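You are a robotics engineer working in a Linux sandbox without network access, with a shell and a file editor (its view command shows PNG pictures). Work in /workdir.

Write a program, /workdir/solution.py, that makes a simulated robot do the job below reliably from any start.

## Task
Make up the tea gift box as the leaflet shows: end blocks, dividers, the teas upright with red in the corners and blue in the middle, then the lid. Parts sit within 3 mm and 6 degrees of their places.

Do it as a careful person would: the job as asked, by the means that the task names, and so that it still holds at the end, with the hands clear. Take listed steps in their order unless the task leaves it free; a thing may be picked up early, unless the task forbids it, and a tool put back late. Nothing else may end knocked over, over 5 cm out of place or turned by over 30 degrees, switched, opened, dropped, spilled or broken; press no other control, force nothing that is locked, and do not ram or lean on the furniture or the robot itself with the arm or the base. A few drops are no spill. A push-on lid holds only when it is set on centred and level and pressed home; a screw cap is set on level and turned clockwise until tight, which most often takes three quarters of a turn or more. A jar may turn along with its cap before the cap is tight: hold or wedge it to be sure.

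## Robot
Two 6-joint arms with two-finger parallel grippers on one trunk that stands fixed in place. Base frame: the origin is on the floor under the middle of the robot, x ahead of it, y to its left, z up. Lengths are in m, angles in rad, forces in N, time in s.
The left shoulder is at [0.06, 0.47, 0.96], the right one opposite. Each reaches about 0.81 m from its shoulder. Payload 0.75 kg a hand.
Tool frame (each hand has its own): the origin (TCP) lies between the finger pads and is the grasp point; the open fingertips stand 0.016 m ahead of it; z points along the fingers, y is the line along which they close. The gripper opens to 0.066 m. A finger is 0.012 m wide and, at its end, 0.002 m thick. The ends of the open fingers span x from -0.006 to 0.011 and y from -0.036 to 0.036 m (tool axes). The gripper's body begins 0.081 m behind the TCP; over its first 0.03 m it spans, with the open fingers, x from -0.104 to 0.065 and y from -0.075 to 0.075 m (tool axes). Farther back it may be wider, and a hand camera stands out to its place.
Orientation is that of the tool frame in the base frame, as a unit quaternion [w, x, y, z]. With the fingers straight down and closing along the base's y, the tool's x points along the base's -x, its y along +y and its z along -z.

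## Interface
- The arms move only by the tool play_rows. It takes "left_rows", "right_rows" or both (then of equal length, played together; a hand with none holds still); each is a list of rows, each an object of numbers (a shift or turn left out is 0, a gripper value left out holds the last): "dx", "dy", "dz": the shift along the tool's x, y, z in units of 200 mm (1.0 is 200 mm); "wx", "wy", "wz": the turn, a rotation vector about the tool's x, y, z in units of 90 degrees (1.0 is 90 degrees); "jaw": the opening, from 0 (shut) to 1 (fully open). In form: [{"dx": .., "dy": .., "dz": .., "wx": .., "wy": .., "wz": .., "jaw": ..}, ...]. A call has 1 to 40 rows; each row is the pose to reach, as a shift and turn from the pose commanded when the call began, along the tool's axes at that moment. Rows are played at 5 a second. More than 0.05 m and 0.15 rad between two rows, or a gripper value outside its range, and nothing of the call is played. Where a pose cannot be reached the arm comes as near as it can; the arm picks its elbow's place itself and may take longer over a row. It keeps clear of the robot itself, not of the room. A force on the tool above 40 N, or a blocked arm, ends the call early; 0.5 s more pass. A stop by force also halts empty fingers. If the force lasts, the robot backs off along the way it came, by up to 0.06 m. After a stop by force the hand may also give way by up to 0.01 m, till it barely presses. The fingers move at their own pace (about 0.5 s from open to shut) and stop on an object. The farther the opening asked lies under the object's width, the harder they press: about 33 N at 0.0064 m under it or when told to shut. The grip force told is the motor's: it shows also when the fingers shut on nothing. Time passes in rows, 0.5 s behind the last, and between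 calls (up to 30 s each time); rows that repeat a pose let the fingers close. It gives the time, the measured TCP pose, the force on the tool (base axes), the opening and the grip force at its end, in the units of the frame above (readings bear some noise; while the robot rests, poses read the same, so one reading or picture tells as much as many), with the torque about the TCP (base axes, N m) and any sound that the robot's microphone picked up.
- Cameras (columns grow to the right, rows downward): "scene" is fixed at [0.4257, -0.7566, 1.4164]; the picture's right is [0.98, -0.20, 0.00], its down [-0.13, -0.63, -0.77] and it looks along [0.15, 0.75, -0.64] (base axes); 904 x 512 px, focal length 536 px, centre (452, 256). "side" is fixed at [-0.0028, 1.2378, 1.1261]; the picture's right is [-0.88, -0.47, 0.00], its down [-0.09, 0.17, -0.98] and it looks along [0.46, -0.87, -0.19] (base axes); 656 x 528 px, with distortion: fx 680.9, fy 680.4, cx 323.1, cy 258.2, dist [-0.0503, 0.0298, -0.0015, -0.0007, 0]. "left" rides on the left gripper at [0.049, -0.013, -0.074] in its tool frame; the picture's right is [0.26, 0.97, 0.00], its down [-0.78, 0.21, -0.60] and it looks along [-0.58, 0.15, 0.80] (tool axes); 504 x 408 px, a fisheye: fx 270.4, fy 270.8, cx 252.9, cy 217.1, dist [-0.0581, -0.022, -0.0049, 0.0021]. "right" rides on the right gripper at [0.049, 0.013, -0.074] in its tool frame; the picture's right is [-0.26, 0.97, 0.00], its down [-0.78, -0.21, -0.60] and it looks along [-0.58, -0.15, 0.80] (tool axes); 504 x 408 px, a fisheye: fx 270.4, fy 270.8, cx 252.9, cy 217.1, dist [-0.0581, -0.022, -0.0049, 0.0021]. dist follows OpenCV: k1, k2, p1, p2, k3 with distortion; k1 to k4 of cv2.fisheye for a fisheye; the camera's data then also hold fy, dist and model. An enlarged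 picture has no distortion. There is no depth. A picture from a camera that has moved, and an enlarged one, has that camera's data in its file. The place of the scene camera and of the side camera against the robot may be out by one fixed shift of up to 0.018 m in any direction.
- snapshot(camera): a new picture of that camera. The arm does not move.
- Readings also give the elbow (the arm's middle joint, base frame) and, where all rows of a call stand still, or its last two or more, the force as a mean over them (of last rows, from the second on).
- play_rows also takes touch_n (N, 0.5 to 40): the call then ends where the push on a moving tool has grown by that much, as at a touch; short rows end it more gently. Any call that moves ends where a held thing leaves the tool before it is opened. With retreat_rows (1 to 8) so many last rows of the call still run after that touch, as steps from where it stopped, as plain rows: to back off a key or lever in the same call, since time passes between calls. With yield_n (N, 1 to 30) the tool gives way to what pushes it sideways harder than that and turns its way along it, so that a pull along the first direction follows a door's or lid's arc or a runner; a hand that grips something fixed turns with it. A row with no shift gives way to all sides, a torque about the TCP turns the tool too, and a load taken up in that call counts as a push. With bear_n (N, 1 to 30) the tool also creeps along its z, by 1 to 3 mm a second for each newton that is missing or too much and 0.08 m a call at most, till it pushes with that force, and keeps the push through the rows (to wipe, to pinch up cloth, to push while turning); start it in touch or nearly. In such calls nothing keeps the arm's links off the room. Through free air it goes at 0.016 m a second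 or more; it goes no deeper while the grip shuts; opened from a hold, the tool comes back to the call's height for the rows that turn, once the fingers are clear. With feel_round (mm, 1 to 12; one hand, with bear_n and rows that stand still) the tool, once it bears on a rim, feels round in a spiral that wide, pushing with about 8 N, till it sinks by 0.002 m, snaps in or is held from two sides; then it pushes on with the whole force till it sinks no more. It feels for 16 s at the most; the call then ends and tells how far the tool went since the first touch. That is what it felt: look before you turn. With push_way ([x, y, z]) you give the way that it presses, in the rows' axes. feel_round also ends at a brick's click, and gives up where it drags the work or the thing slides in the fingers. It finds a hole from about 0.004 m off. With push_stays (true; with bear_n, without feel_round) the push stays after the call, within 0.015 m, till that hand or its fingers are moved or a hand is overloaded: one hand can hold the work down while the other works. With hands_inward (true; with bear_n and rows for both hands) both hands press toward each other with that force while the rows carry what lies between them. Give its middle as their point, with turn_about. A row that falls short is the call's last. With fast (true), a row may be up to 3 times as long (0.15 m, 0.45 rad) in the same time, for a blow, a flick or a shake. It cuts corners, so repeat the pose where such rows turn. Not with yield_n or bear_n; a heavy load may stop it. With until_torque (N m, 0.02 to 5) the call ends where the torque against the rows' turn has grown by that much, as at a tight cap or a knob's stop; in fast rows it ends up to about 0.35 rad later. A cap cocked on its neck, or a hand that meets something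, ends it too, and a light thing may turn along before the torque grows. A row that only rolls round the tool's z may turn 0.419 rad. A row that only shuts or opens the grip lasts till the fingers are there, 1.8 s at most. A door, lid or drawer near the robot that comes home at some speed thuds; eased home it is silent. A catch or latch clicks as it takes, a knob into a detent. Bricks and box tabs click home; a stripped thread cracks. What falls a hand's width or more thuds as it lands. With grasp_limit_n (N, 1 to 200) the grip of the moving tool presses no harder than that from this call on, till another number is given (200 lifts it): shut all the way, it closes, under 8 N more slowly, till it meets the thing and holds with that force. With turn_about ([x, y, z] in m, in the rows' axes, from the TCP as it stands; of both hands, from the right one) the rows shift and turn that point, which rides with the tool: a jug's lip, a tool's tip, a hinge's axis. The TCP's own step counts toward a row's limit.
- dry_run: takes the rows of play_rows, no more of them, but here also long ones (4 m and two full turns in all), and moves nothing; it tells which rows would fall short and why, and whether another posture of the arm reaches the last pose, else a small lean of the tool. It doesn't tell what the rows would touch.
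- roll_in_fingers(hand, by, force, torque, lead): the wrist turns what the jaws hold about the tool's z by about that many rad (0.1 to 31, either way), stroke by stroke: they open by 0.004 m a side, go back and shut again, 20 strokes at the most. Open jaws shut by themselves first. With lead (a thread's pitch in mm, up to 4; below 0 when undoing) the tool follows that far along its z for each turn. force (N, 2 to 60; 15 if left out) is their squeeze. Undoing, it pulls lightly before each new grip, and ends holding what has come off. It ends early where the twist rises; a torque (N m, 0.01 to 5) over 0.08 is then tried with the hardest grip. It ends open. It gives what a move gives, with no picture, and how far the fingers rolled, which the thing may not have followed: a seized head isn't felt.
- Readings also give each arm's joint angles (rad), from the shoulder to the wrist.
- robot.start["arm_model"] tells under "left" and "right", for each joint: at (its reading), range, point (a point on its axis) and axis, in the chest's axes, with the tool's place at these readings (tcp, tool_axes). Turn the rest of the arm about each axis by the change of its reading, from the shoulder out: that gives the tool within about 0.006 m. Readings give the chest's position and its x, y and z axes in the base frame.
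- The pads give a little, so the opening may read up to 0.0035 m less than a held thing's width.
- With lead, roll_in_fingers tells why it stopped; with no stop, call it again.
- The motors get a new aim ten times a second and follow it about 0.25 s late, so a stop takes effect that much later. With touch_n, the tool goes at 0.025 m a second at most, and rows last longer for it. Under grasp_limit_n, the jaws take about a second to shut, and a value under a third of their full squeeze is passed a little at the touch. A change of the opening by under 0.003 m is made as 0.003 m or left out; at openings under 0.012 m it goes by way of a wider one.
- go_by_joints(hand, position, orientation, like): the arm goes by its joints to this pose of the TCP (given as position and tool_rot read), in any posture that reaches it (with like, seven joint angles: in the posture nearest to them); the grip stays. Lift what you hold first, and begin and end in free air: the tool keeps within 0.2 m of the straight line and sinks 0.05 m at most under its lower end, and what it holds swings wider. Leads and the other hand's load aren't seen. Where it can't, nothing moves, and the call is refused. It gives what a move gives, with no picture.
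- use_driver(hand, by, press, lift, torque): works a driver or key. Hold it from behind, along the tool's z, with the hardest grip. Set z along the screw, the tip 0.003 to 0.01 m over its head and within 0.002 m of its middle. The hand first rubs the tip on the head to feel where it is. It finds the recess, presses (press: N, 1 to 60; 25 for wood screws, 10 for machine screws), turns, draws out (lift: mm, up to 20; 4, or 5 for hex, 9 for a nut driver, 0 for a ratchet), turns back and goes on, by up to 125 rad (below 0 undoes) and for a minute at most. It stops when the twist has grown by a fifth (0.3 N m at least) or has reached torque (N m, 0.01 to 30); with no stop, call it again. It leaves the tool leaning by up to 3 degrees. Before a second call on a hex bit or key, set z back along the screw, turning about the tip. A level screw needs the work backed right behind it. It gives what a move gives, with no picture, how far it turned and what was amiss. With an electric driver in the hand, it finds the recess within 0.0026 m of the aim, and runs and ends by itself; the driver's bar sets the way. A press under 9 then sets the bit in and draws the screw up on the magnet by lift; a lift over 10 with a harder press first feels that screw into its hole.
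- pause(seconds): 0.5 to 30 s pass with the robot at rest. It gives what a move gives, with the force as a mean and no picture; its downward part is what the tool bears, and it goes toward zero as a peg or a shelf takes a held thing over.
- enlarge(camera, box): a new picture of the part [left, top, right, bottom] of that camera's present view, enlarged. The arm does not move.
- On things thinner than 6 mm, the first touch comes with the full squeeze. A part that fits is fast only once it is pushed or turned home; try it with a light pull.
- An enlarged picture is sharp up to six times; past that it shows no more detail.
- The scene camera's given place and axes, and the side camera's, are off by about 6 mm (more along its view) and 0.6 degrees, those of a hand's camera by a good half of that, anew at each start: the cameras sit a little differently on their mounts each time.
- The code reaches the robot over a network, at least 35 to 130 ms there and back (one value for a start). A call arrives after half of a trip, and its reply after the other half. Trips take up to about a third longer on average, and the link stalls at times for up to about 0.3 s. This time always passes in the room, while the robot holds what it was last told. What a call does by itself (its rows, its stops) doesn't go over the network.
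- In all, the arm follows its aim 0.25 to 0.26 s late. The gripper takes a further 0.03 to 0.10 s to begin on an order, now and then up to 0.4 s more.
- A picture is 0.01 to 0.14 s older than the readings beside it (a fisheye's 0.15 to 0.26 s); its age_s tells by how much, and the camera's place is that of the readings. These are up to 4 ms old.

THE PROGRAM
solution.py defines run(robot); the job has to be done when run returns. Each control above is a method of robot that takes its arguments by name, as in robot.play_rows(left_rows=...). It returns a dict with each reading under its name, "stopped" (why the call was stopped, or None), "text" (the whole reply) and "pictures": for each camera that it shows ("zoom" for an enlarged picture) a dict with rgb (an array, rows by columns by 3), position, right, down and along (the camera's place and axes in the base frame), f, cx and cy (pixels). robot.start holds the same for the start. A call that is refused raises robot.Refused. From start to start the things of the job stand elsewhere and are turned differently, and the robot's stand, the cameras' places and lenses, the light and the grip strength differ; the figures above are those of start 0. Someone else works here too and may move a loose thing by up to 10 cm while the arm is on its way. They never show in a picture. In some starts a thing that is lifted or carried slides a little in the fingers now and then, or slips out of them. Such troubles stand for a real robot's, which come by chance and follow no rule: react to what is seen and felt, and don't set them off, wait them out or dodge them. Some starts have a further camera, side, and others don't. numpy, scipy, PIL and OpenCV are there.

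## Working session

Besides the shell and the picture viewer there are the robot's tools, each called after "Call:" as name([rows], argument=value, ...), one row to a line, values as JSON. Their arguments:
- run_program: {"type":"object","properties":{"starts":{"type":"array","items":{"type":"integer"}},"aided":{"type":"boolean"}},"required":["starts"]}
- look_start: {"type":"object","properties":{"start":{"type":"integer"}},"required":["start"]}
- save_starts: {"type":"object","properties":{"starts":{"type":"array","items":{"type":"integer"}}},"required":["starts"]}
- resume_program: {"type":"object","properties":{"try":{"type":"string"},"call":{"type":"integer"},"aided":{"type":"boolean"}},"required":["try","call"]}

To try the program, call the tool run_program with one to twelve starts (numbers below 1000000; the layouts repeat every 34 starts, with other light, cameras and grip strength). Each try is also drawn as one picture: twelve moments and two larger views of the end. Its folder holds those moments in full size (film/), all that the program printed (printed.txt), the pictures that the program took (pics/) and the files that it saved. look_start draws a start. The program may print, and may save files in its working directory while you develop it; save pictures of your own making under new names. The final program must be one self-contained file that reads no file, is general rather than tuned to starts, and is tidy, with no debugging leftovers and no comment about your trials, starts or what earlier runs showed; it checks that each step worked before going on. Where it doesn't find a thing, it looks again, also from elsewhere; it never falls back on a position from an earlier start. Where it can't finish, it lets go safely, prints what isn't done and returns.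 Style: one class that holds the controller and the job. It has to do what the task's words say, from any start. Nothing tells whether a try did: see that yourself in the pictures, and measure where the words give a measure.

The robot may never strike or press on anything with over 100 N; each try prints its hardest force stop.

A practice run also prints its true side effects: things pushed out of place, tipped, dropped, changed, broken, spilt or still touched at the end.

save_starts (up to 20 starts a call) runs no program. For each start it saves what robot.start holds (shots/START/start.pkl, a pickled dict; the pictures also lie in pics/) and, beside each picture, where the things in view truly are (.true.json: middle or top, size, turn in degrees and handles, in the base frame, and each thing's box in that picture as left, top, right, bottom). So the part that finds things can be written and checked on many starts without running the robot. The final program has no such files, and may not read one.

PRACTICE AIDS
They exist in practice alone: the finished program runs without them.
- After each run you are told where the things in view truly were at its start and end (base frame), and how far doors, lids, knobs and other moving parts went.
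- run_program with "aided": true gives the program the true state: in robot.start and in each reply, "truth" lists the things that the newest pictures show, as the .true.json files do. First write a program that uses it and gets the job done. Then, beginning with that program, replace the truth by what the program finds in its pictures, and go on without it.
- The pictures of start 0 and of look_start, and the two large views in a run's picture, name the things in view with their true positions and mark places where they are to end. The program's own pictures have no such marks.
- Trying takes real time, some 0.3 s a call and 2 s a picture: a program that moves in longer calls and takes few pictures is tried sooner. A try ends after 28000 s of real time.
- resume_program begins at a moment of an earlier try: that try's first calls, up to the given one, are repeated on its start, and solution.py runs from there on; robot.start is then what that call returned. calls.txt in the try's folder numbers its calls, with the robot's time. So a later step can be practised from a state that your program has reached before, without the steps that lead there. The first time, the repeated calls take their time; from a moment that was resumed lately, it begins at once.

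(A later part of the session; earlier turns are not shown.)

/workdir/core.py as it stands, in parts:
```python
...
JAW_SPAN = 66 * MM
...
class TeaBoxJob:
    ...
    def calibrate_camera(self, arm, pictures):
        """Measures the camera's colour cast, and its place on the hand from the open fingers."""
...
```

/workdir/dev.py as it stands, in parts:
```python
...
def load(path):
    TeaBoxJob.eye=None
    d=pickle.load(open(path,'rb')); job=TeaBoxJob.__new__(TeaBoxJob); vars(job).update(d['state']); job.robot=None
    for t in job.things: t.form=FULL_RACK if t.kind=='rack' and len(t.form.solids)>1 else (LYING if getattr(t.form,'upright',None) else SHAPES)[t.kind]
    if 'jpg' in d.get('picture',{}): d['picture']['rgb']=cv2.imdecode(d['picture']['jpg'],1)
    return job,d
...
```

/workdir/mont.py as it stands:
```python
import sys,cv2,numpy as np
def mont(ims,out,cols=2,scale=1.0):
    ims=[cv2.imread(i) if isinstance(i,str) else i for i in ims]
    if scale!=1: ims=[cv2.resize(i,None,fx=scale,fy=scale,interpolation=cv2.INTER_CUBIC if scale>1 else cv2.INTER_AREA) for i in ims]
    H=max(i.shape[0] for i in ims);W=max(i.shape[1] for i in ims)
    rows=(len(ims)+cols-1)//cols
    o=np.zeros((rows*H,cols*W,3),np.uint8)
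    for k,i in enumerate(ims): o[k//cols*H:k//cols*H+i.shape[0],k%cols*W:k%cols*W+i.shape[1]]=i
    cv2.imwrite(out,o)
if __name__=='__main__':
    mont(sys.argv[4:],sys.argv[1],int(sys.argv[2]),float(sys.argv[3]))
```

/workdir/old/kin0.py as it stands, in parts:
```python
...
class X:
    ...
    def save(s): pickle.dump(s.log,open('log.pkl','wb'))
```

```bash
cd /workdir && sed -n 1539,2025p solution.py
```

```text
    # ------------------------------------------------------------ handling the parts

    def set_jaws(self, arm, opening, **options):
        if not self.send(arm, [arm.command], opening, **options):
            self.anchor(arm)

    def hover(self, arm, tool, opening=None, extra=0.0):
        """Clears the other arm away and travels to a pose straight over this one."""
        self.make_room(arm)
        points = self.outer_points(arm) if opening is None else hand_points(opening)
        self.travel(arm, lifted(tool, CLEAR + extra - apply(tool, points)[:, 2].min()), opening)

    def need(self, arm, thing, *others):
        """Looks at a thing that has to be in view; the box may also show by what stands in it."""
        for _ in range(2):
            seen = self.look(arm, thing, *others)
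            if thing in seen or len({id(other) for other in seen if other.parent is thing}) > 2:
                return
        thing.lost |= thing.parent is None and self.setbacks > 0
        raise Setback(f'the {thing.kind} is not seen where it should be')

    @staticmethod
    def grips(arm, width):
        """Whether the shut fingers have something of this width between them."""
        return max(width - 5 * MM, 0.7 * MM) < arm.opening < 1.1 * width + 3 * MM

    def close_on(self, arm, thing, grasp, opening, width, force):
        """Brings the fingers round a thing by sight and shuts them."""
        def sighted(*others):
            expected, form = self.where(thing), thing.form
            self.need(arm, thing, *others)
            distance, angle = gap(expected, self.where(thing))
            if distance > 25 * MM or angle > 15 * DEG or thing.form is not form:
                raise Setback(f'the {thing.kind} has moved')
            return self.where(thing) @ grasp

        self.hover(arm, self.where(thing) @ grasp, opening)
        self.glide(arm, lifted(sighted(*[thing.parent] * bool(thing.parent)), 21 * MM), learn=0.7)
        goal, tips = sighted(), PINCH[None, :3, 3]
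        axes = rot_z(math.atan2(goal[1, 1], goal[0, 1]))
        self.home_in(arm, lifted(goal, 20 * MM), tips, axes, np.array([3, 4, 6]) * MM)
        self.home_in(arm, goal, tips, axes, np.array([1.3, 2.5, 2.0]) * MM)
        self.set_jaws(arm, 0.0, grasp_limit_n=force)
        if not self.grips(arm, width):
            self.set_jaws(arm, opening)
            raise Setback(f'the fingers did not shut on the {thing.kind}')

    def pick(self, move):
        """Takes a part up. In a leaning grasp it may stay upright or turn square to the fingers."""
        arm, thing, grip = move.arm, move.thing, GRIPS[move.thing.kind]
        self.close_on(arm, thing, move.grasp, grip.opening, grip.width, grip.force)
        off = untwist(inv(PINCH) @ inv(self.where(arm.hand)) @ self.where(thing) @ move.grasp @ PINCH)
        kept = (1, 0, 1, 0, 1, len(thing.form.drums))
        sigmas = (1.5, 0.25, 0.25, 0.6, 0.5, 0.35) if grip.width < 5 * MM else (1.2, 1.2, 1.1, 1.2, 1.2, 0.7)
        square, upright = (PINCH @ twist(off * kept) @ inv(tool @ PINCH) for tool in (move.held, move.grasp))
        doubt = untwist(inv(square) @ upright) / 2
        self.put(thing, arm.hand, square @ twist(doubt), sigmas)
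        self.cov[thing.at, thing.at] += np.outer(doubt, doubt)
        self.move, move.tries = move, 0
        self.rise(arm)
        self.need(arm, thing)

    def lay_on_bench(self, thing, T, doubt):
        if thing.form.upright and T[2, 0] > 0.7:
            thing.form, T = thing.form.upright, T @ TIPPED
        self.put(thing, None, flat(T[0, 3], T[1, 3], yaw_of(T)), (doubt, doubt, 0, 0, 0, doubt))

    def set_down(self, arm, thing, target):
        self.hover(arm, target @ inv(thing.pose))
        self.look(arm, thing, extra=3)
        self.glide(arm, lifted(target, 12 * MM) @ inv(thing.pose), learn=0.7)
        self.look(arm, thing)
        self.glide(arm, lifted(target, -0.5 * MM) @ inv(thing.pose), step=6 * MM, learn=0)
        self.set_jaws(arm, GRIPS[thing.kind].opening)
        self.lay_on_bench(thing, self.where(thing), 4)
        self.move = None
        self.lift(arm, 25 * MM)
        self.need(arm, thing)

    def handy_spot(self, arm, thing, grasp):
        """The free spot at which the arm holds a part best in this grasp."""
        spots = self.free_spots(thing)
        costs = self.hold_costs((spots @ grasp)[None])[self.arms.index(arm), 0]
        return spots[np.argmin(costs + self.crowding(spots @ grasp, GRIPS[thing.kind].opening, [thing]))]

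    def true_up(self, arm, thing):
        """Presses a divider that has pivoted in the fingers onto the bench, which turns it back."""
        grasp = pose(self.move.held[:3, :3], (inv(thing.pose) @ PINCH)[:3, 3]) @ inv(PINCH)
        tool = self.handy_spot(arm, thing, grasp) @ grasp
        self.hover(arm, tool)
        self.glide(arm, lifted(tool, -1 * MM), step=4 * MM, learn=0)
        self.put(thing, arm.hand, inv(grasp), (2, 0.25, 1.5, 0.6, 1.5, 0.35))
        self.rise(arm)
        self.need(arm, thing)

    def drag(self, site):
        """Pinches a wall of the box and draws it over the bench."""
        costs = self.drag_costs(self.sweeps([site]))[0]
        side, pinch = np.unravel_index(costs.argmin(), costs.shape)
        arm, box = self.arms[side], self.box
        if costs.min() >= UNREACHABLE:
            raise Setback('the box is out of reach')
        self.close_on(arm, box, WALL_PINCHES[pinch], WALL_OPENING, 3 * MM, 14)
        start, held = box.pose, inv(box.pose) @ self.where(arm.hand)
        distance, angle = gap(start, site)
        count = int(max(distance / (14 * MM), angle / 0.08)) + 4
        eased = (1 - np.cos(np.linspace(0, math.pi, count + 1)[1:])) / 2
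        try:
            tools = np.array([between(start, site, t) @ held for t in eased])
            self.play(arm, self.joints_for(arm, lifted(tools, 1 * MM)), learn=0)
        finally:
            self.lay_on_bench(box, self.where(arm.hand) @ inv(held), 6)
            self.set_jaws(arm, WALL_OPENING)
        self.rise(arm)
        self.need(arm, box)

    def seat_of(self, kind, target):
        """Where the parts that are in the box leave room for the next one, in the box's frame."""
        if kind in DIVIDERS:
            a, b = (thing.pose[:2, 3] for thing in self.guides(kind))
            return flat(*(a + b) / 2, wrap(math.atan2(a[1] - b[1], a[0] - b[0]), math.pi / 2)) @ target
        if kind in TEAS:
            middle = np.abs(target[:2, 3]) < PITCH / 2
            return shift(*np.where(middle, self.drift, self.drift / 2 + 0.7 * MM * np.sign(target[:2, 3]))) @ target
        return target

    def guides(self, kind):
        return {'long': self.filled[:2], 'cross': self.filled[2:4]}.get(kind, [])

    def over(self, thing, seat, height):
        """The tool pose at which a held part is over a seat in the box, with its foot at this height."""
        return self.where(self.box) @ lifted(seat, height - seat[2, 3]) @ inv(thing.pose)

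    def in_box(self, thing):
        return inv(self.where(self.box)) @ self.where(thing)

    def watch(self, arm, thing):
        """Looks at a held part, and at the box and the parts that guide it."""
        self.need(arm, thing, self.box, *self.guides(thing.kind))

    def has_reached(self, thing, seat, height, margin):
        """Whether no corner of a held part's foot is more than a margin over where it was to go."""
        feet = corners_of(thing.form)[::2]
        wanted = apply(lifted(seat, height - seat[2, 3]), feet)
        return (apply(self.in_box(thing), feet) - wanted)[:, 2].max() < margin

    def pass_gate(self, arm, thing, gate, mouth):
        """Lines a held part up by sight just over a gap and feels its way in; False if it is held up."""
        self.glide(arm, self.over(thing, mouth(gate), gate.level + (8 if gate.sway else 12) * MM))
        self.watch(arm, thing)
        goal = self.over(thing, mouth(gate), gate.level + 3.5 * MM)
        self.home_in(arm, goal, apply(thing.pose, corners_of(thing.form)[::2]), (goal @ thing.pose)[:3, :3], gate.play)
        t = np.linspace(0, 1, 41)[1:] if gate.sway else np.ones(1)
        heights = gate.level + np.interp(t, (0, 1), (2.5 * MM, -PROBE_DEPTH))
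        path = self.joints_for(arm, np.array([self.over(thing, mouth(gate), height) for height in heights]))
        path[:, 5] += gate.sway * np.sin(8 * math.pi * t)
        self.play(arm, path, learn=0)
        for other in (thing, *self.guides(thing.kind)):
            self.loosen(other, 0.5)
        self.loosen(self.box, 0.25)
        self.watch(arm, thing)
        return self.has_reached(thing, mouth(gate), gate.level - PROBE_DEPTH, 3.0 * MM)

    def pass_gates(self, arm, thing, target):
        """Takes a held part through its gates, trying round about; gives the seat that it found, or None.

        A divider's end that is held up pivots in the fingers, so the other end leads next.
        """
        def mouth(gate):
            return shift(*nudge) @ self.seat_of(thing.kind, target) @ gate.offsets[end]

        gates, outward = GATES[thing.kind], np.where(target[:2, 3] < -MM, -1, 1)
        level, misses = 0, [0] * len(gates)
        while level < len(gates):
            if sum(misses) == len(PROBES):
                return None
            gate = gates[level]
            nudge = PROBES[misses[level]] * gate.search * outward * (0.7, 1.0, 1.4)[self.move.tries % 3]
            if level == 0:
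                nudge[0] -= 0.04 * target[0, 3] * (thing.kind in TEAS)
                end = int(inv(thing.pose)[0, 2] - self.move.held[0, 2] > 0.11)
            if self.pass_gate(arm, thing, gate, mouth):
                level += 1
                continue
            misses[level] += 1
            if level and not self.has_reached(thing, mouth(gates[0]), gates[0].level - PROBE_DEPTH, 2.5 * MM):
                level = 0
        return shift(*nudge / 2) @ self.seat_of(thing.kind, target)

    def sink(self, arm, thing, seat, height):
        """Lowers a part that has found its way in; False if it is held up."""
        start = self.in_box(thing)[2, 3]
        for level in np.linspace(start, height, int(abs(start - height) / (19 * MM)) + 2)[1:]:
            self.glide(arm, self.over(thing, seat, level), step=4 * MM, learn=0)
            self.loosen(thing, 0.2)
            self.watch(arm, thing)
            if not self.has_reached(thing, seat, max(level, seat[2, 3]), 5 * MM):
                return False
        return True

    def trim(self, arm, thing, target, height):
        """Shifts a part that is in its place to the very middle of its play; a divider takes the others along."""
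        for content in np.array([0.8, 0.8, 0.9, 1.0, 1.2, 1.5, 1.9]) * MM:
            off = np.linalg.norm((self.in_box(thing) - target)[:2, 3])
            if off < content:
                return
            self.play(arm, self.joints_for(arm, self.over(thing, target, height))[None], learn=0.6)
            if off > 3.5 * MM:
                self.loosen(thing, 0.5)
                self.watch(arm, thing)

    def shove_box(self, target, x, y):
        """Takes the box to have been pushed along by a held part, along the axes of that part's place."""
        self.lay_on_bench(self.box, self.box.pose @ target @ shift(x, y) @ inv(target), 2.5)

    def fit_block(self, arm, thing, target):
        """Turns a block that is between the box's sides square to them, and pushes it up to the end wall."""
        self.glide(arm, self.over(thing, self.in_box(thing), 27 * MM), learn=0)
        self.glide(arm, self.over(thing, target @ BLOCK_ENTRY, 25 * MM), learn=0)
        self.watch(arm, thing)
        self.glide(arm, self.over(thing, target @ shift(7 * MM), FLOOR + 6 * MM), step=8 * MM, learn=0.3)
        self.watch(arm, thing)
        self.glide(arm, self.over(thing, target @ shift(-6 * MM), FLOOR + 5 * MM), step=3 * MM, learn=0)
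        self.shove_box(target, min((inv(target) @ self.in_box(thing))[0, 3], 0), 0)
        self.watch(arm, thing)
        return self.has_reached(thing, target, FLOOR, 10 * MM)

    def fit_lid(self, arm, lid, target):
        """Hooks one corner of the lid over the box's, draws the box along by it and lets the rest down."""
        def held(out, height, tip):
            seat = target @ pose(rot(np.array([-1.2, 1, 0]) * tip * DEG), np.array([out, out, 0]) * MM)
            return self.over(lid, seat, height * MM)

        self.glide(arm, held(0, 79, 2.5))
        self.watch(arm, lid)
        stages = np.array([(0, 70, 2.5), (0.5, 55, 2.5), (2.5, 42.5, 2.5), (-4, 42, 2.5), (-6, 33, 0)])
        goal, feet = held(*stages[0]), apply(lid.pose, corners_of(lid.form)[::2])
        self.home_in(arm, goal, feet, (goal @ lid.pose)[:3, :3], np.array([1.0, 1.0, 2]) * MM)
        way = [held(*stage) for a, b in zip(stages, stages[1:]) for stage in np.linspace(a, b, 9)[1:]]
        self.play(arm, self.joints_for(arm, np.array(way)), learn=0)
        self.loosen(lid, 0.3)
        self.shove_box(target, -5 * MM, -5 * MM)
        self.watch(arm, lid)
        return self.has_reached(lid, target, 33 * MM, 8 * MM) and self.sink(arm, lid, target, target[2, 3] - 4 * MM)

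    def work_in(self, arm, thing, target):
        """Takes a held part through its gates and down to its place; False if it is held up on the way."""
        kind, rest, slant = thing.kind, target[2, 3], np.eye(4)
        if kind == 'block':
            slant = min(BLOCK_SLANTS, key=lambda slant: self.strain(arm, self.over(thing, target @ slant, 0.06)))
        self.hover(arm, self.over(thing, target @ slant, 0.0))
        if kind == 'lid':
            return self.fit_lid(arm, thing, target)
        self.need(arm, self.box, thing)
        seat = self.pass_gates(arm, thing, target @ slant)
        if seat is None:
            return False
        if kind == 'block':
            return self.fit_block(arm, thing, target)
        if kind in TEAS:
            seat = target
            rest += min(self.drop_height(self.over(thing, seat, rest)[None], thing)[0], 20 * MM)
        if not self.sink(arm, thing, seat, rest + 1 * MM):
            return False
        if kind != 'long':
            self.trim(arm, thing, target, rest + 1 * MM)
        return True

    def insert(self, arm, thing, index, target):
        """Puts a held part in its place in the box and lets it go."""
        if not self.work_in(arm, thing, target):
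            raise Setback(f'the {thing.kind} does not go in')
        self.set_jaws(arm, GRIPS[thing.kind].width + (7 if thing.kind in TEAS else 13) * MM)
        self.move = None
        self.count_in(thing, index, target)
        self.lift(arm, 25 * MM)
        self.confirm(arm, index)

    def count_in(self, thing, index, near):
        """Takes a part to lie in a place, turned about as at another pose in the box."""
        self.filled[index], thing.form, thing.lost = thing, SHAPES[thing.kind], False
        self.put(thing, self.box, turned_like(PLACES[index][1], near, thing.form.repeats), SEATED)

    def misfit(self, index):
        """How far aside a part is from its place, how high over it, and by what angle it is turned."""
        thing = self.filled[index]
        place = turned_like(PLACES[index][1], thing.pose, thing.form.repeats)
        angle = lean_of(thing.pose) if len(thing.form.drums) else gap(place, thing.pose)[1]
        return np.linalg.norm((thing.pose - place)[:2, 3]), (thing.pose - place)[2, 3], angle

    def confirm(self, arm, index):
        """Looks whether a part lies in its place; one that does not counts as spare again."""
        thing = self.filled[index]
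        for tries in range(3):
            seen = thing in self.view_box(arm, 0.5 * tries)
            aside, high, angle = self.misfit(index)
            if seen and (tries == 2 or aside < 4.5 * MM and high < 5 * MM):
                break
            self.loosen(self.box, 1.5)
            for other, part in enumerate(self.filled):
                if part:
                    self.count_in(part, other, part.pose)
            if tries:
                self.put(thing, self.box, lifted(thing.pose, 5 * MM), (4, 4, 9, 4, 4, 4))
        crooked = thing.kind in TEAS and aside > 2.8 * MM and self.setbacks < 2
        if not seen or high > 5 * MM or angle > 6 * DEG or crooked and self.pick_costs(thing).min() < UNREACHABLE:
            self.filled[index], thing.lost = None, not seen
            raise Setback(f'the {thing.kind} does not lie in its place')

    def snug(self, index):
        """Pinches a block and the wall behind it together."""
        block, grip = self.filled[index], GRIPS['block']
        grasps = shift(-2 * MM, 0, -20 * MM) @ grip.tools[grip.plain]
        tools = self.where(block) @ grasps
        costs = self.hold_costs(tools[None])[:, 0] + self.crowding(tools, 38 * MM, [block]) + grip.cost[grip.plain]
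        costs[[arm not in self.free_arms() for arm in self.arms]] = UNREACHABLE
        side, best = np.unravel_index(costs.argmin(), costs.shape)
        if costs[side, best] < UNREACHABLE:
            arm = self.arms[side]
            self.close_on(arm, block, grasps[best], 38 * MM, 18.5 * MM, 10)
            self.set_jaws(arm, 34 * MM)
            self.put(block, self.box, PLACES[index][1], (0.7, 1.2, 0.4, 0.4, 0.4, 0.5))
            self.loosen(self.box, 1.0)
            self.view_box(arm)

    def view_box(self, arm, turn=0.0):
        """Looks into the box from above."""
        tools = np.array([self.aim_at(arm, self.box.pose[:2, 3], 0.13, roll) for roll in (0, 0.8, -0.8, 1.6, -1.6)])
        turns = np.abs(self.joints_for(arm, tools)[:, 5] - arm.q[5] - turn)
        self.travel(arm, tools[np.argmin(self.strain(arm, tools) + turns)], JAW_SPAN)
        return self.look(arm, self.box, *[thing for thing in self.filled if thing], extra=0)

    def rehearse(self, arm, tool):
        """Looks at the box from where the hand will be with the lid, which shows the arm's error just there."""
        parts = [thing for thing in self.filled if thing]
        self.hover(arm, self.where(self.box) @ tool, GRIPS['lid'].opening, 70 * MM)
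        self.need(arm, self.box, *parts)
        self.glide(arm, lifted(self.where(self.box) @ tool, 30 * MM))
        self.loosen(self.box, 0.5)
        self.look(arm, self.box, *parts)

    def carry_out(self, move):
        if move.cost >= UNREACHABLE:
            raise Setback(f'no way is found to move the {move.thing.kind}')
        self.turn_frame(move.thing, move.turn)
        if move.thing.kind == 'lid' and move.place is not None:
            self.rehearse(move.arm, move.target @ move.grasp)
        self.pick(move)
        self.deliver()

    def deliver(self):
        """Takes the held part where it is to go. One that keeps failing is set aside, to be taken anew."""
        move, arm, thing = self.move, self.move.arm, self.move.thing
        move.tries += 1
        if thing.kind in DIVIDERS and gap(inv(thing.pose), move.held)[1] > 11 * DEG:
            self.true_up(arm, thing)
        if move.tries > 2 and thing.kind not in DIVIDERS:
            self.set_down(arm, thing, self.handy_spot(arm, thing, inv(thing.pose)))
        elif move.place is None:
            self.set_down(arm, thing, move.target)
        else:
            self.insert(arm, thing, move.place, move.target)

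    # ------------------------------------------------------------ the job

    def open_places(self):
        """The places of the present phase that are still to be filled."""
        empty = [index for index, thing in enumerate(self.filled) if thing is None]
        phase = next(phase for phase in PHASES if PLACES[empty[0]][0] in phase)
        return [index for index in empty if PLACES[index][0] in phase]

    def move_box(self, places):
        """Drags the box to where the arms reach these places well, clearing its way first."""
        for effort in (0.5, 1.5, 3):
            site = self.choose_site(places, effort * EXTRA_MOVE)
            if site is None:
                return
            sweep = self.sweeps([site])
            for thing, blocked in zip(*self.in_the_way(sweep)):
                if blocked[0]:
                    self.carry_out(self.staging(thing, sweep=sweep[0]))
            self.drag(site)

    def nearest_arm(self, thing):
        return min(self.free_arms(), key=lambda arm: -arm.side * self.where(thing)[1, 3])

    def seek_in_box(self, thing):
        """Looks whether a part that is not found on the bench has dropped into a place of its kind."""
        places = [index for index in self.open_places() if PLACES[index][0] == thing.kind]
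        if self.box.lost or self.bench is None or not places:
            raise Setback(f'a {thing.kind} is not found')
        was, arm = self.in_box(thing), self.nearest_arm(self.box)
        index = min(places, key=lambda index: gap(was, PLACES[index][1])[0])
        self.count_in(thing, index, was)
        self.make_room(arm)
        self.confirm(arm, index)

    def take_stock(self):
        """Finds whatever is not known, and learns which way round the blocks and the rack stand."""
        for thing in self.things:
            if thing.lost and self.bench is not None:
                self.survey(self.nearest_arm(thing), [self.where(thing)[:2, 3]])
        for turn in range(3):
            for arm in self.arms:
                if arm.gains is None or any(thing.lost for thing in self.things):
                    aside = self.rng.uniform(-0.06, 0.06, 2) * (turn + self.setbacks > 0)
                    self.survey(arm, SURVEYS[arm.name] + aside)
        for thing in self.things:
            if thing.lost:
                self.seek_in_box(thing)
            if thing.parent is None and not thing.sides_known:
                self.inspect(thing)
        if self.bench is None:
            corners = np.vstack([apply(thing.pose, corners_of(thing.form)) for thing in self.on_bench()])
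            self.bench = np.array([corners.min(0), corners.max(0)])[:, :2]
            self.split_rack()
            for radius in (0.35, 0.25):
                self.follow(self.eye, self.overview(self.box.pose[:3, 3], radius), [self.box], 8, self.things)

    def step(self):
        """Fills one more place, or brings a part nearer to it."""
        self.take_stock()
        places = self.open_places()
        for index, block in enumerate(self.filled[:2]):
            if block and places[0] in (2, 3):
                if apply(inv(PLACES[index][1]) @ block.pose, [(0, -0.068, 0), (0, 0.068, 0)])[:, 0].max() > 1.5 * MM:
                    self.snug(index)
        if self.move:
            return self.deliver()
        for thing in self.on_bench():
            if thing.form.upright:
                move = self.staging(thing)
                return self.carry_out(move if move.cost < UNREACHABLE else self.clearing(thing))
        if not any(thing.kind in TEAS for thing in self.filled if thing):
            if all(self.filled[:6]):
                middles = np.array([thing.pose[:2, 3] for thing in self.filled[2:6]])
                self.drift = np.clip([middles[2:, 0].mean(), middles[:2, 1].mean()], -MM, MM)
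            self.move_box(places)
        self.carry_out(self.next_move(places))

    def recover(self):
        """After a setback, a part that has left the fingers counts as lost."""
        if self.move:
            arm, thing = self.move.arm, self.move.thing
            self.settle()
            self.settle()
            if not self.grips(arm, GRIPS[thing.kind].width):
                self.lay_on_bench(thing, self.where(thing), 30)
                thing.lost, self.move = True, None
                self.set_jaws(arm, JAW_SPAN)

    def do_job(self):
        for arm in self.arms:
            self.anchor(arm)
        done = 0
        for _ in range(120):
            if all(self.filled) or self.setbacks > 8:
                break
            try:
                self.step()
            except Setback as trouble:
                print('Setback:', trouble)
                self.setbacks += 1
                self.recover()
            if sum(map(bool, self.filled)) > done:
                done, self.setbacks = sum(map(bool, self.filled)), 0
        self.wind_up()

    def wind_up(self):
        """Sets down what is still held, takes the hands away and tells how the job stands."""
        for _ in range(3):
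            try:
                if self.move:
                    arm, thing = self.move.arm, self.move.thing
                    self.set_down(arm, thing, self.handy_spot(arm, thing, inv(thing.pose)))
                for arm in self.arms:
                    self.park(arm)
                break
            except Setback:
                self.recover()
        missing = [kind for (kind, _), thing in zip(PLACES, self.filled) if thing is None]
        print('Not done, still to be put in: ' + ', '.join(missing) if missing else 'The gift box is made up.')


def run(robot):
    TeaBoxJob(robot).do_job()
```

```bash
cd /workdir && cat t_end.py | head -40; ls runs/035_start109 runs/035_start109/film | head -40; grep -h -i "calib" runs/03[3-5]_*/log.txt | head -5; cat t_true.py
```

```text
"""t_end.py RUN...: estimated errors of all parts (box frame) just before the lid, and true ones at the end"""
from dev import *
import re
rows=[]
for pat in sys.argv[1:]:
  for d in sorted(glob.glob(f'runs/{pat}_start*'),key=lambda s:int(s.split('start')[1])):
    last=None
    for f in sorted(glob.glob(d+'/st/step*.pkl'))[::-1]:
        job,_=load(f)
        if sum(map(bool,job.filled))==15: last=job
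        elif last: break
    if last is None: continue
    e=np.array([(t.pose[:2,3]-PLACES[i][1][:2,3])/MM for i,t in enumerate(last.filled[:15])])
    rows.append(e); n=np.linalg.norm(e,axis=1)
    s=f"{d[5:]} grid x {e[4:6,0].mean():+.1f} y {e[2:4,1].mean():+.1f} | max blo {n[:2].max():.1f} div {n[2:6].max():.1f} yel {n[6:10].max():.1f} blu {n[10]:.1f} red {n[11:].max():.1f}"
    T=[l for l in open(d+'/log.txt') if ' TRUE ' in l]
    if T:
        for l in (T[-2],T[-1]):
            P=[np.array(m.split(),float) for m in re.findall(r'\[([^\]]*)\]',l)]
            err=[min(np.linalg.norm(p[:2]-q[:2,3]/MM) for _,q in PLACES[:15]) for p in P]
            s+=f' | true max {max(err):.1f}'
    print(s)
E=np.array(rows); print('mean',np.round(E.mean(0).T,1)); print('sd',np.round(E.std(0).T,1))
runs/035_start109:
calls.txt
film
film.png
log.pkl
log.txt
pics
printed.txt
solution.py
st

runs/035_start109/film:
00_0s.png
01_59s.png
02_93s.png
03_131s.png
04_169s.png
05_241s.png
06_311s.png
07_442s.png
08_553s.png
09_758s.png
10_886s.png
11_1018s.png
import sys,math,numpy as np
# lines: start | box x y yaw | 15 pairs (mm) in the order printed: 2 blocks, long cross long cross, 9 teas
def rot(a): return np.array([[math.cos(a),-math.sin(a)],[math.sin(a),math.cos(a)]])
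kinds='B B L C L C r y r y b y r y r'.split()
nom={'B':[(77.3,0),(-77.3,0)],'L':[(0,23.5),(0,-23.5)],'C':[(23.5,0),(-23.5,0)],'b':[(0,0)],
     'r':[(i*47,j*47) for i in(1,-1) for j in(1,-1)],'y':[(47,0),(-47,0),(0,47),(0,-47)]}
for l in sys.stdin:
    v=[float(x) for x in l.split()]
    if not v: continue
    s,b,yaw,p=int(v[0]),np.array(v[1:3]),math.radians(v[3]),np.array(v[4:]).reshape(-1,2)
    q=(p-b)@rot(yaw); e=np.array([min((q[i]-n for n in np.array(nom[k])),key=np.linalg.norm) for i,k in enumerate(kinds)])
    d=np.linalg.norm(e,axis=1); i=d.argmax()
    print(s,f'max {d[i]:.1f} ({kinds[i]} {e[i].round(1)}) next {np.sort(d)[-2]:.1f} mean offset {e.mean(0).round(1)}')
```

```bash
cd /workdir && cat > t_unused.py <<'E'
import ast,collections,sys
src=open('solution.py').read(); t=ast.parse(src)
loads=collections.Counter()
for n in ast.walk(t):
    if isinstance(n,ast.Name) and isinstance(n.ctx,ast.Load): loads[n.id]+=1
    if isinstance(n,ast.Attribute) and isinstance(n.ctx,ast.Load): loads['.'+n.attr]+=1
for n in t.body:
    if isinstance(n,ast.FunctionDef) and not loads[n.name]: print('func',n.name)
    if isinstance(n,ast.Assign):
        for x in ast.walk(n):
            if isinstance(x,ast.Name) and isinstance(x.ctx,ast.Store) and not loads[x.id]: print('const',x.id)
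    if isinstance(n,ast.ClassDef):
        for m in n.body:
            if isinstance(m,ast.FunctionDef) and not loads['.'+m.name]: print('meth',m.name)
    if isinstance(n,(ast.Import,ast.ImportFrom)):
        for a in n.names:
            if not loads[a.asname or a.name]: print('imp',a.name)
for f in ast.walk(t):
    if isinstance(f,ast.FunctionDef):
        l={x.id for x in ast.walk(f) if isinstance(x,ast.Name) and isinstance(x.ctx,ast.Load)}
        s={x.id for x in ast.walk(f) if isinstance(x,ast.Name) and isinstance(x.ctx,ast.Store)}|{a.arg for a in f.args.args}
        u=s-l-{'_','self'}
        if u: print(f.name,'unused',u)
for n in ast.walk(t):
    if isinstance(n,ast.Call) and isinstance(n.func,ast.Name) and n.func.id=='Bag':
        for k in n.keywords:
            if not loads['.'+k.arg]: print('bag field',k.arg,n.lineno)
    if isinstance(n,ast.Attribute) and isinstance(n.ctx,ast.Store) and not loads['.'+n.attr]: print('attr',n.attr,n.lineno)
print('long',[i+1 for i,l in enumerate(src.split('\n')) if len(l)>120])
E
python t_unused.py; sed -n 482,522p solution.py; grep -n "calibrate" tail.py tail_dev.py
```

```text
meth __init__
meth attach
bag field samples 554
bag field borne 554
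long []
    best = np.argsort(-merit, axis=1)[:, :3 + reach // 5]
    merit = np.take_along_axis(merit, best, 1)
    return np.where(merit > 0, np.take_along_axis(exact, best, 1), 0).astype(np.float32), merit


def search_edges(view, samples, rates, rng):
    """The step, in units of its spread, that lays most samples on edges; rates take it to pixels."""
    reach = int(np.clip(2.7 * np.percentile(np.linalg.norm(rates, axis=1), 97), 4, 48))
    offsets, merit = edge_candidates(view, samples, reach)
    apart = (np.arange(-reach - 1, reach + 2, dtype=np.float32) - offsets[..., None]) ** 2
    rows = np.arange(len(rates)) * (2 * reach + 3) + reach + 1
    trials, blur = np.vstack([np.zeros(6), rng.normal(size=(600, 6))]), max(reach / 7, 1.5)
    while True:
        table = (merit[..., None] * np.exp(apart / (-2 * blur ** 2))).max(1)
        table[:, [0, -1]] = 0
        moved = np.rint(trials @ rates.T).clip(-reach - 1, reach + 1).astype(int)
        score = 120 * table.ravel()[rows + moved].mean(1) - 0.5 * (trials ** 2).sum(1)
        elite = trials[np.argsort(-score)[:40]]
        if blur < 1.1:
            return elite[0]
        local = np.linalg.cholesky(np.linalg.inv(rates.T @ rates / len(rates) * 3 / blur ** 2 + 2 * np.eye(6)))
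        a, b, c = elite[rng.integers(40, size=(3, 300))]
        trials = np.vstack([elite, a + (b - c) * rng.uniform(0, 0.7, (300, 1)) + rng.normal(size=(300, 6)) @ local.T])
        blur *= 0.75


def colour_cover(view, item, others, samples):
    """The share of the item's visible surface that has the colour it should have."""
    low, high = samples.pixel.min(0), samples.pixel.max(0)
    pixels = np.dstack(np.meshgrid(*np.linspace(low, high, 22).T)).reshape(-1, 2)
    _, owner, colour = cast([item] + others, rays(view, pixels))
    agrees = []
    for each in np.unique(colour[owner == 0]):
        if each in (WHITE, WOOD):
            likeness = 1 - np.maximum(view.maps[GREEN], view.maps[BLUE])
        else:
            printed = 1.8 if each in (RED, BLUE) else 1.0
            likeness = np.maximum(printed * view.maps[each], 0.5 * (view.glare if each == YELLOW else view.burnt))
        agrees.append(lookup(likeness, pixels[(owner == 0) & (colour == each)]))
    return float(np.concatenate(agrees).mean()) if agrees else 0.0
```

```bash
cd /workdir && grep -n "attach\|\.borne\|\.samples\|calibrate" src/* tail.py tail_dev.py dev.py | head -20; python - <<'E'
from PIL import Image
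import glob
im=Image.open('runs/035_start109/film.png'); print(im.size)
print(Image.open(sorted(glob.glob('runs/035_start109/film/*'))[-1]).size)
E
```

```text
src/40_model.py:82:    def attach(self, thing, parent):
src/45_look.py:35:    def calibrate_camera(self, arm, pictures):
src/45_look.py:248:            self.calibrate_camera(arm, shots)
dev.py:16:    for p,b in zip(m.samples.pixel,m.borne): cv2.circle(im,(int(p[0]*16),int(p[1]*16)),13,col or ((255,0,255) if b>.5 else (0,0,255)),-1,cv2.LINE_AA,4)
dev.py:17:    if txt: p=m.samples.pixel.mean(0); cv2.putText(im,txt,(int(p[0])-25,int(p[1])),0,.42,(0,0,0),3); cv2.putText(im,txt,(int(p[0])-25,int(p[1])),0,.42,(255,255,0),1)
(1280, 1000)
(640, 400)
```

View /workdir/runs/035_start109/film.png

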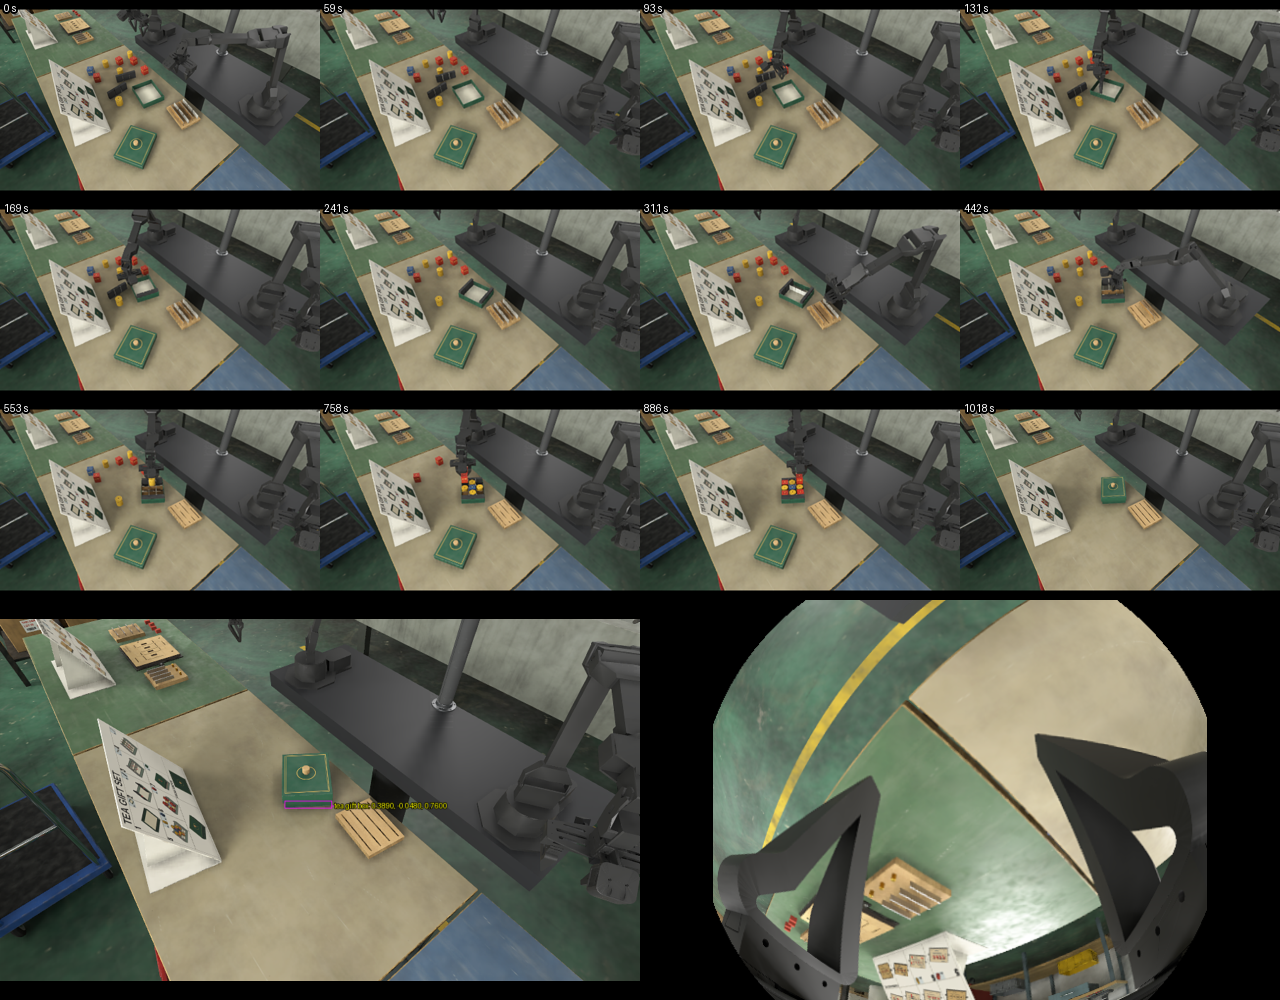

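```bash
cd /workdir && ls runs/035_start109/pics | tail -6; cat > t_lids.py <<'E'
import sys,glob,json
from PIL import Image,ImageDraw
ds=sorted([d for r in sys.argv[1:] for d in glob.glob(f'runs/{r}_start*')],key=lambda s:int(s.split('start')[1]))
W=320; M=Image.new('RGB',(W*4,W*((len(ds)+3)//4)))
for k,d in enumerate(ds):
    fs=sorted(glob.glob(d+'/pics/*zoom*.png'),key=lambda s:int(s.split('/')[-1].split('_')[0]))
    for f in fs[::-1]:
        im=Image.open(f)
        if abs(im.size[0]-im.size[1])<0.04*im.size[0]: break
    im=im.convert('RGB').resize((W,W),Image.LANCZOS); ImageDraw.Draw(im).text((4,4),d[5:]+' '+f.split('/')[-1],fill=(255,255,0))
    M.paste(im,(W*(k%4),W*(k//4)))
M.save('v/lids.png')
E
python t_lids.py 035
```

```text
993_zoom.json
993_zoom.png
996_zoom.json
996_zoom.png
997_zoom.json
997_zoom.png
```

View /workdir/v/lids.png

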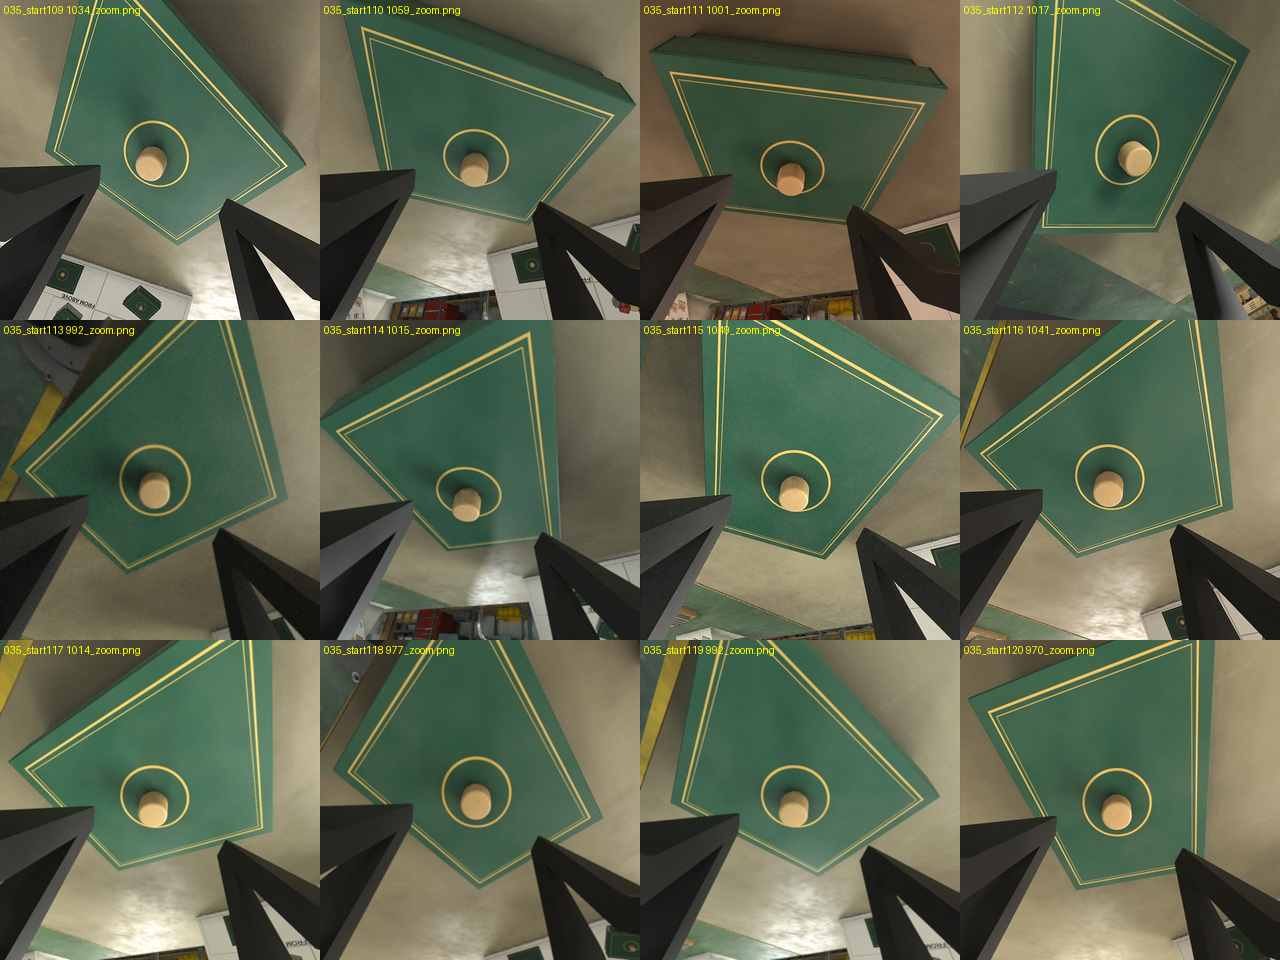

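```bash
cd /workdir && sed -i 's/        if abs(im.size\[0\]-im.size\[1\])<0.04\*im.size\[0\]: break/        if json.load(open(f[:-3]+"json"))["position"][2]>1.2: break/' t_lids.py && python t_lids.py 035; grep -h "misfit\|confirm" runs/035_start109/log.txt | tail -3; tail -5 runs/035_start109/log.txt | cut -c1-220
```

```text
#983 t=1011    eye E: box(1.00,1.0,2) lid(0.94,0.9,18) 
#983 t=1011    look l lid(0.98,0.9,17) 
#983 t=1011 VIEW blo [-0.1  0.6  0.3  0.1 -0.   0.4] | blo [-1.1  0.4  1.9  0.1  3.1  0.8] | lon [ 0.5  0.6  0.8  0.4 -0.2 -0.3] | lon [ 0.5  0.2  0.6 -0.1 -0.3 -0.3] | cro [ 0.2 -0.8  1.4 -0.1 -0.3  0.2] | cro [ 0.2 -0.
#983 t=1011 DONE lid [ 0.05  0.28  0.13 -0.45 -0.02 -0.41]
#984 t=1018    move l 18 L0.2 miss [2.03 0.93 3.13] F [8.3, 4.7, 1.4] 
```

View /workdir/v/lids.png

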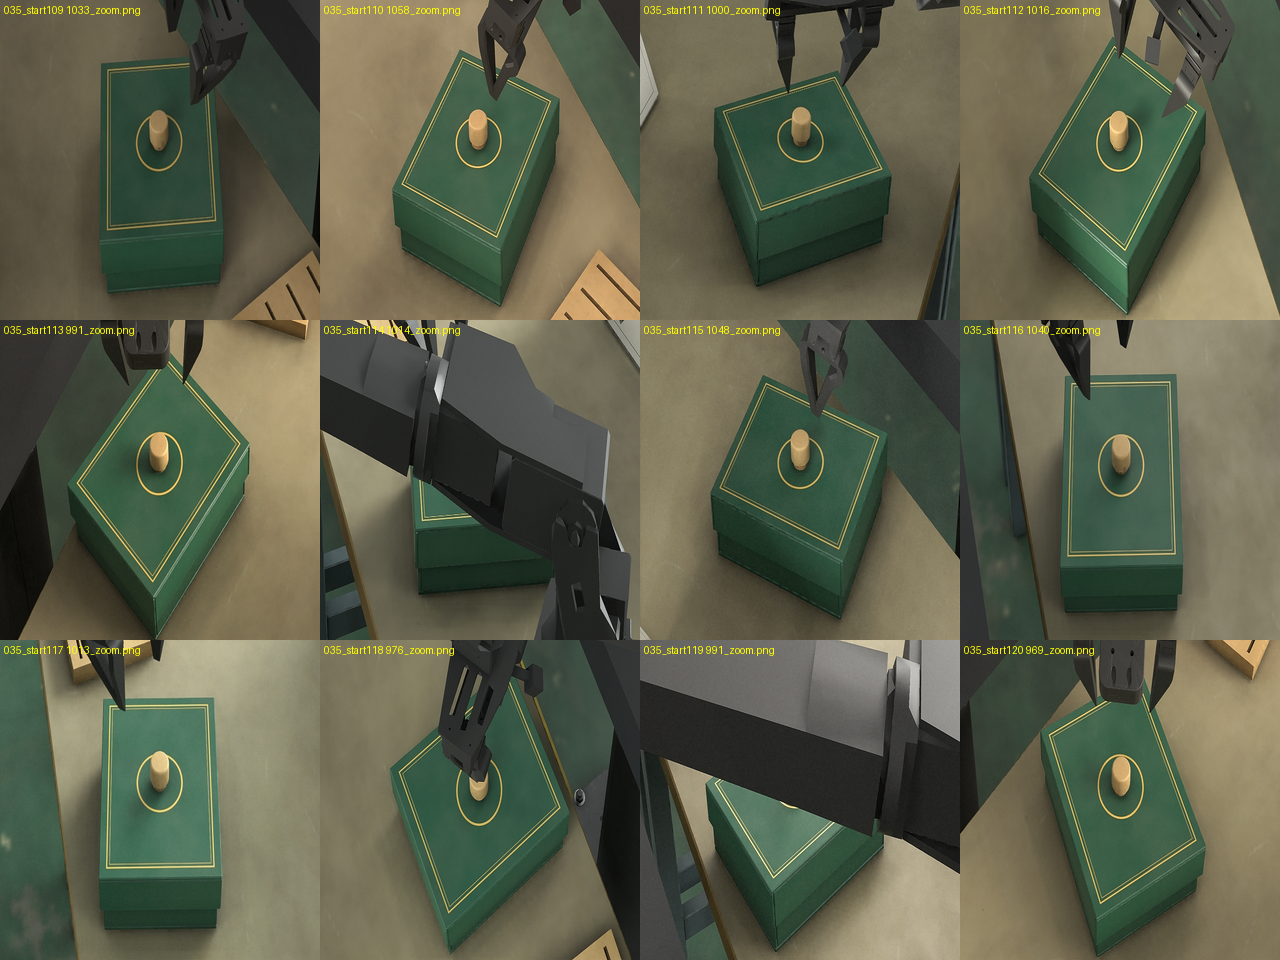

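```bash
cd /workdir && for d in runs/035_*; do echo -n "$d "; grep -h "DONE lid" $d/log.txt | cut -c1-90; done; sed -n 1,40p dev.py; ls runs/035_start109/pics | sort -n | head -24 | tr '\n' ' '; ls runs/035_start109/st | head -3; cat ed.py
```

```text
runs/035_start109 #983 t=1011 DONE lid [ 0.05  0.28  0.13 -0.45 -0.02 -0.41]
runs/035_start110 #1007 t=1035 DONE lid [-1.43  0.41  0.12 -0.57  0.28 -0.06]
runs/035_start111 #953 t=976 DONE lid [-0.68  0.35 -0.01 -0.32  0.16  0.19]
runs/035_start112 #965 t=1045 DONE lid [-0.18 -0.36  0.14 -0.54  0.11 -0.19]
runs/035_start113 #943 t=979 DONE lid [ 0.1   0.41  0.48  0.4  -0.31 -0.07]
runs/035_start114 #962 t=1048 DONE lid [-0.05  0.61  0.29 -0.68 -0.82 -0.05]
runs/035_start115 #995 t=1137 DONE lid [-0.87  0.1   0.17  0.33  0.62 -0.24]
runs/035_start116 #991 t=1060 DONE lid [ 1.28  1.18 -0.06  0.17 -0.17 -0.16]
runs/035_start117 #962 t=1061 DONE lid [-0.08 -0.04  0.17 -0.03 -0.17 -0.1 ]
runs/035_start118 #926 t=986 DONE lid [-1.33 -1.21  0.01 -0.79  0.39 -0.26]
runs/035_start119 #942 t=986 DONE lid [ 0.47 -0.01  0.28 -0.7  -0.05 -0.03]
runs/035_start120 #920 t=933 DONE lid [-1.3   0.39  0.13  0.66  0.38  0.09]
import os
os.environ['OMP_NUM_THREADS']='1'; os.environ['OPENBLAS_NUM_THREADS']='1'
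import pickle,sys,time,json,glob,copy
_src=''.join(open(f).read() for f in sorted(glob.glob('/workdir/src/*.py')))
open('/workdir/core.py','w').write(_src)
exec(compile(_src,'/workdir/core.py','exec'))
cv2.setNumThreads(1)
from mont import mont
np.set_printoptions(precision=2,suppress=True,linewidth=200)
U6=np.array([MM]*3+[DEG]*3)
def kind_of(i,t):
    n=t['name']
    return {'tea gift box':'box','grooved end block':'block','long divider':'long','cross divider':'cross','tea tube':'yellow'}.get(n) or ('blue' if i==11 else 'red')
def true_things(truth): return [(kind_of(i,t),flat(*t['centre'][:2],(t['yaw']+180*('block' in t['name']))*DEG,t['foot_top_z'][0]-.74)) for i,t in enumerate(truth)]
def draw(im,m,col=None,txt=None):
    for p,b in zip(m.samples.pixel,m.borne): cv2.circle(im,(int(p[0]*16),int(p[1]*16)),13,col or ((255,0,255) if b>.5 else (0,0,255)),-1,cv2.LINE_AA,4)
    if txt: p=m.samples.pixel.mean(0); cv2.putText(im,txt,(int(p[0])-25,int(p[1])),0,.42,(0,0,0),3); cv2.putText(im,txt,(int(p[0])-25,int(p[1])),0,.42,(255,255,0),1)
def load(path):
    TeaBoxJob.eye=None
    d=pickle.load(open(path,'rb')); job=TeaBoxJob.__new__(TeaBoxJob); vars(job).update(d['state']); job.robot=None
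    for t in job.things: t.form=FULL_RACK if t.kind=='rack' and len(t.form.solids)>1 else (LYING if getattr(t.form,'upright',None) else SHAPES)[t.kind]
    if 'jpg' in d.get('picture',{}): d['picture']['rgb']=cv2.imdecode(d['picture']['jpg'],1)
    return job,d
def bgr(p): return np.ascontiguousarray(p['rgb'][...,::-1])
def wire(job,arm,view,im,col=(0,255,255)):
    back=inv(job.camera(arm))
    for t in job.things:
        if t.lost: continue
        s=visible_edges(view,(t.form,back@job.where(t)),job.scene(arm,[t]))
        for p in s.pixel: cv2.circle(im,(int(p[0]*16),int(p[1]*16)),10,col,-1,cv2.LINE_AA,4)
    return im
000_left.json 000_left.png 000_right.json 000_right.png 000_scene.json 000_scene.png 000_side.json 000_side.png 007_zoom.json 007_zoom.png 011_zoom.json 011_zoom.png 014_zoom.json 014_zoom.png 018_zoom.json 018_zoom.png 023_zoom.json 023_zoom.png 026_zoom.json 026_zoom.png 030_zoom.json 030_zoom.png 033_zoom.json 033_zoom.png end.pkl
look0006.pkl
look0009.pkl
def sub(path,a,b,cnt=1):
    path='/workdir/'+path; s=open(path).read(); assert s.count(a)>=1,(path,a); open(path,'w').write(s.replace(a,b) if cnt==0 else s.replace(a,b,cnt))
def cut(path,a,b,new):
    path='/workdir/'+path; s=open(path).read(); i=s.index(a); j=len(s) if b is None else s.index(b,i+1); open(path,'w').write(s[:i]+new+s[j:])
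```

```bash
cd /workdir && cat > t_calib.py <<'E'
from dev import *
from PIL import Image
out=[]
for d in sorted(glob.glob('runs/03[35]_start*')):
    f=sorted(glob.glob(d+'/st/step*.pkl'))
    if not f: continue
    job,_=load(f[0]); job.rng=np.random.default_rng(0)
    fs=sorted(glob.glob(d+'/pics/*zoom.png'),key=lambda s:int(s.split('/')[-1].split('_')[0]))[:9]
    pics=[dict(json.load(open(f[:-3]+'json')),rgb=np.array(Image.open(f).convert('RGB'))) for f in fs]
    r=[]
    for arm,ps in zip(job.arms,(pics[:4],pics[4:])):
        arm.opening=JAW_SPAN; fits=[]; m0=match
        def rec(*a):
            x=m0(*a); fits.append(x.support); return x
        globals()['match']=rec; job.calibrate_camera(arm,ps); globals()['match']=m0
        r.append(max(fits))
    out.append(r); print(d[5:],np.round(r,2),end='; ',flush=True)
print('\nmin',np.min(out))
E
python t_calib.py
```

```text
Traceback (most recent call last):
  File "/workdir/t_calib.py", line 16, in <module>
    r.append(max(fits))
             ~~~^^^^^^
ValueError: max() iterable argument is empty
```

```bash
cd /workdir && sed -i "s/globals()\['match'\]/dev.match/g; s/^from dev import \*/import dev\nfrom dev import */" t_calib.py && python t_calib.py
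```

```text
033_start100 [0.99 0.97]; 033_start101 [0.96 0.97]; 033_start102 [0.98 0.96]; 033_start103 [0.99 0.94]; 033_start104 [0.97 0.97]; 033_start105 [0.99 0.96]; 033_start106 [0.98 0.97]; 033_start107 [0.97 0.97]; 033_start108 [0.99 0.97]; 033_start97 [0.96 0.95]; 033_start98 [0.99 0.95]; 033_start99 [0.99 0.99]; 035_start109 [0.99 0.98]; 035_start110 [0.99 0.97]; 035_start111 [0.98 0.97]; 035_start112 [0.98 0.97]; 035_start113 [0.98 0.97]; 035_start114 [0.97 0.98]; 035_start115 [0.98 0.96]; 035_start116 [0.99 0.96]; 035_start117 [0.98 0.95]; 035_start118 [0.97 0.96]; 035_start119 [0.99 0.97]; 035_start120 [0.99 0.98]; 
min 0.9350326461911529
```

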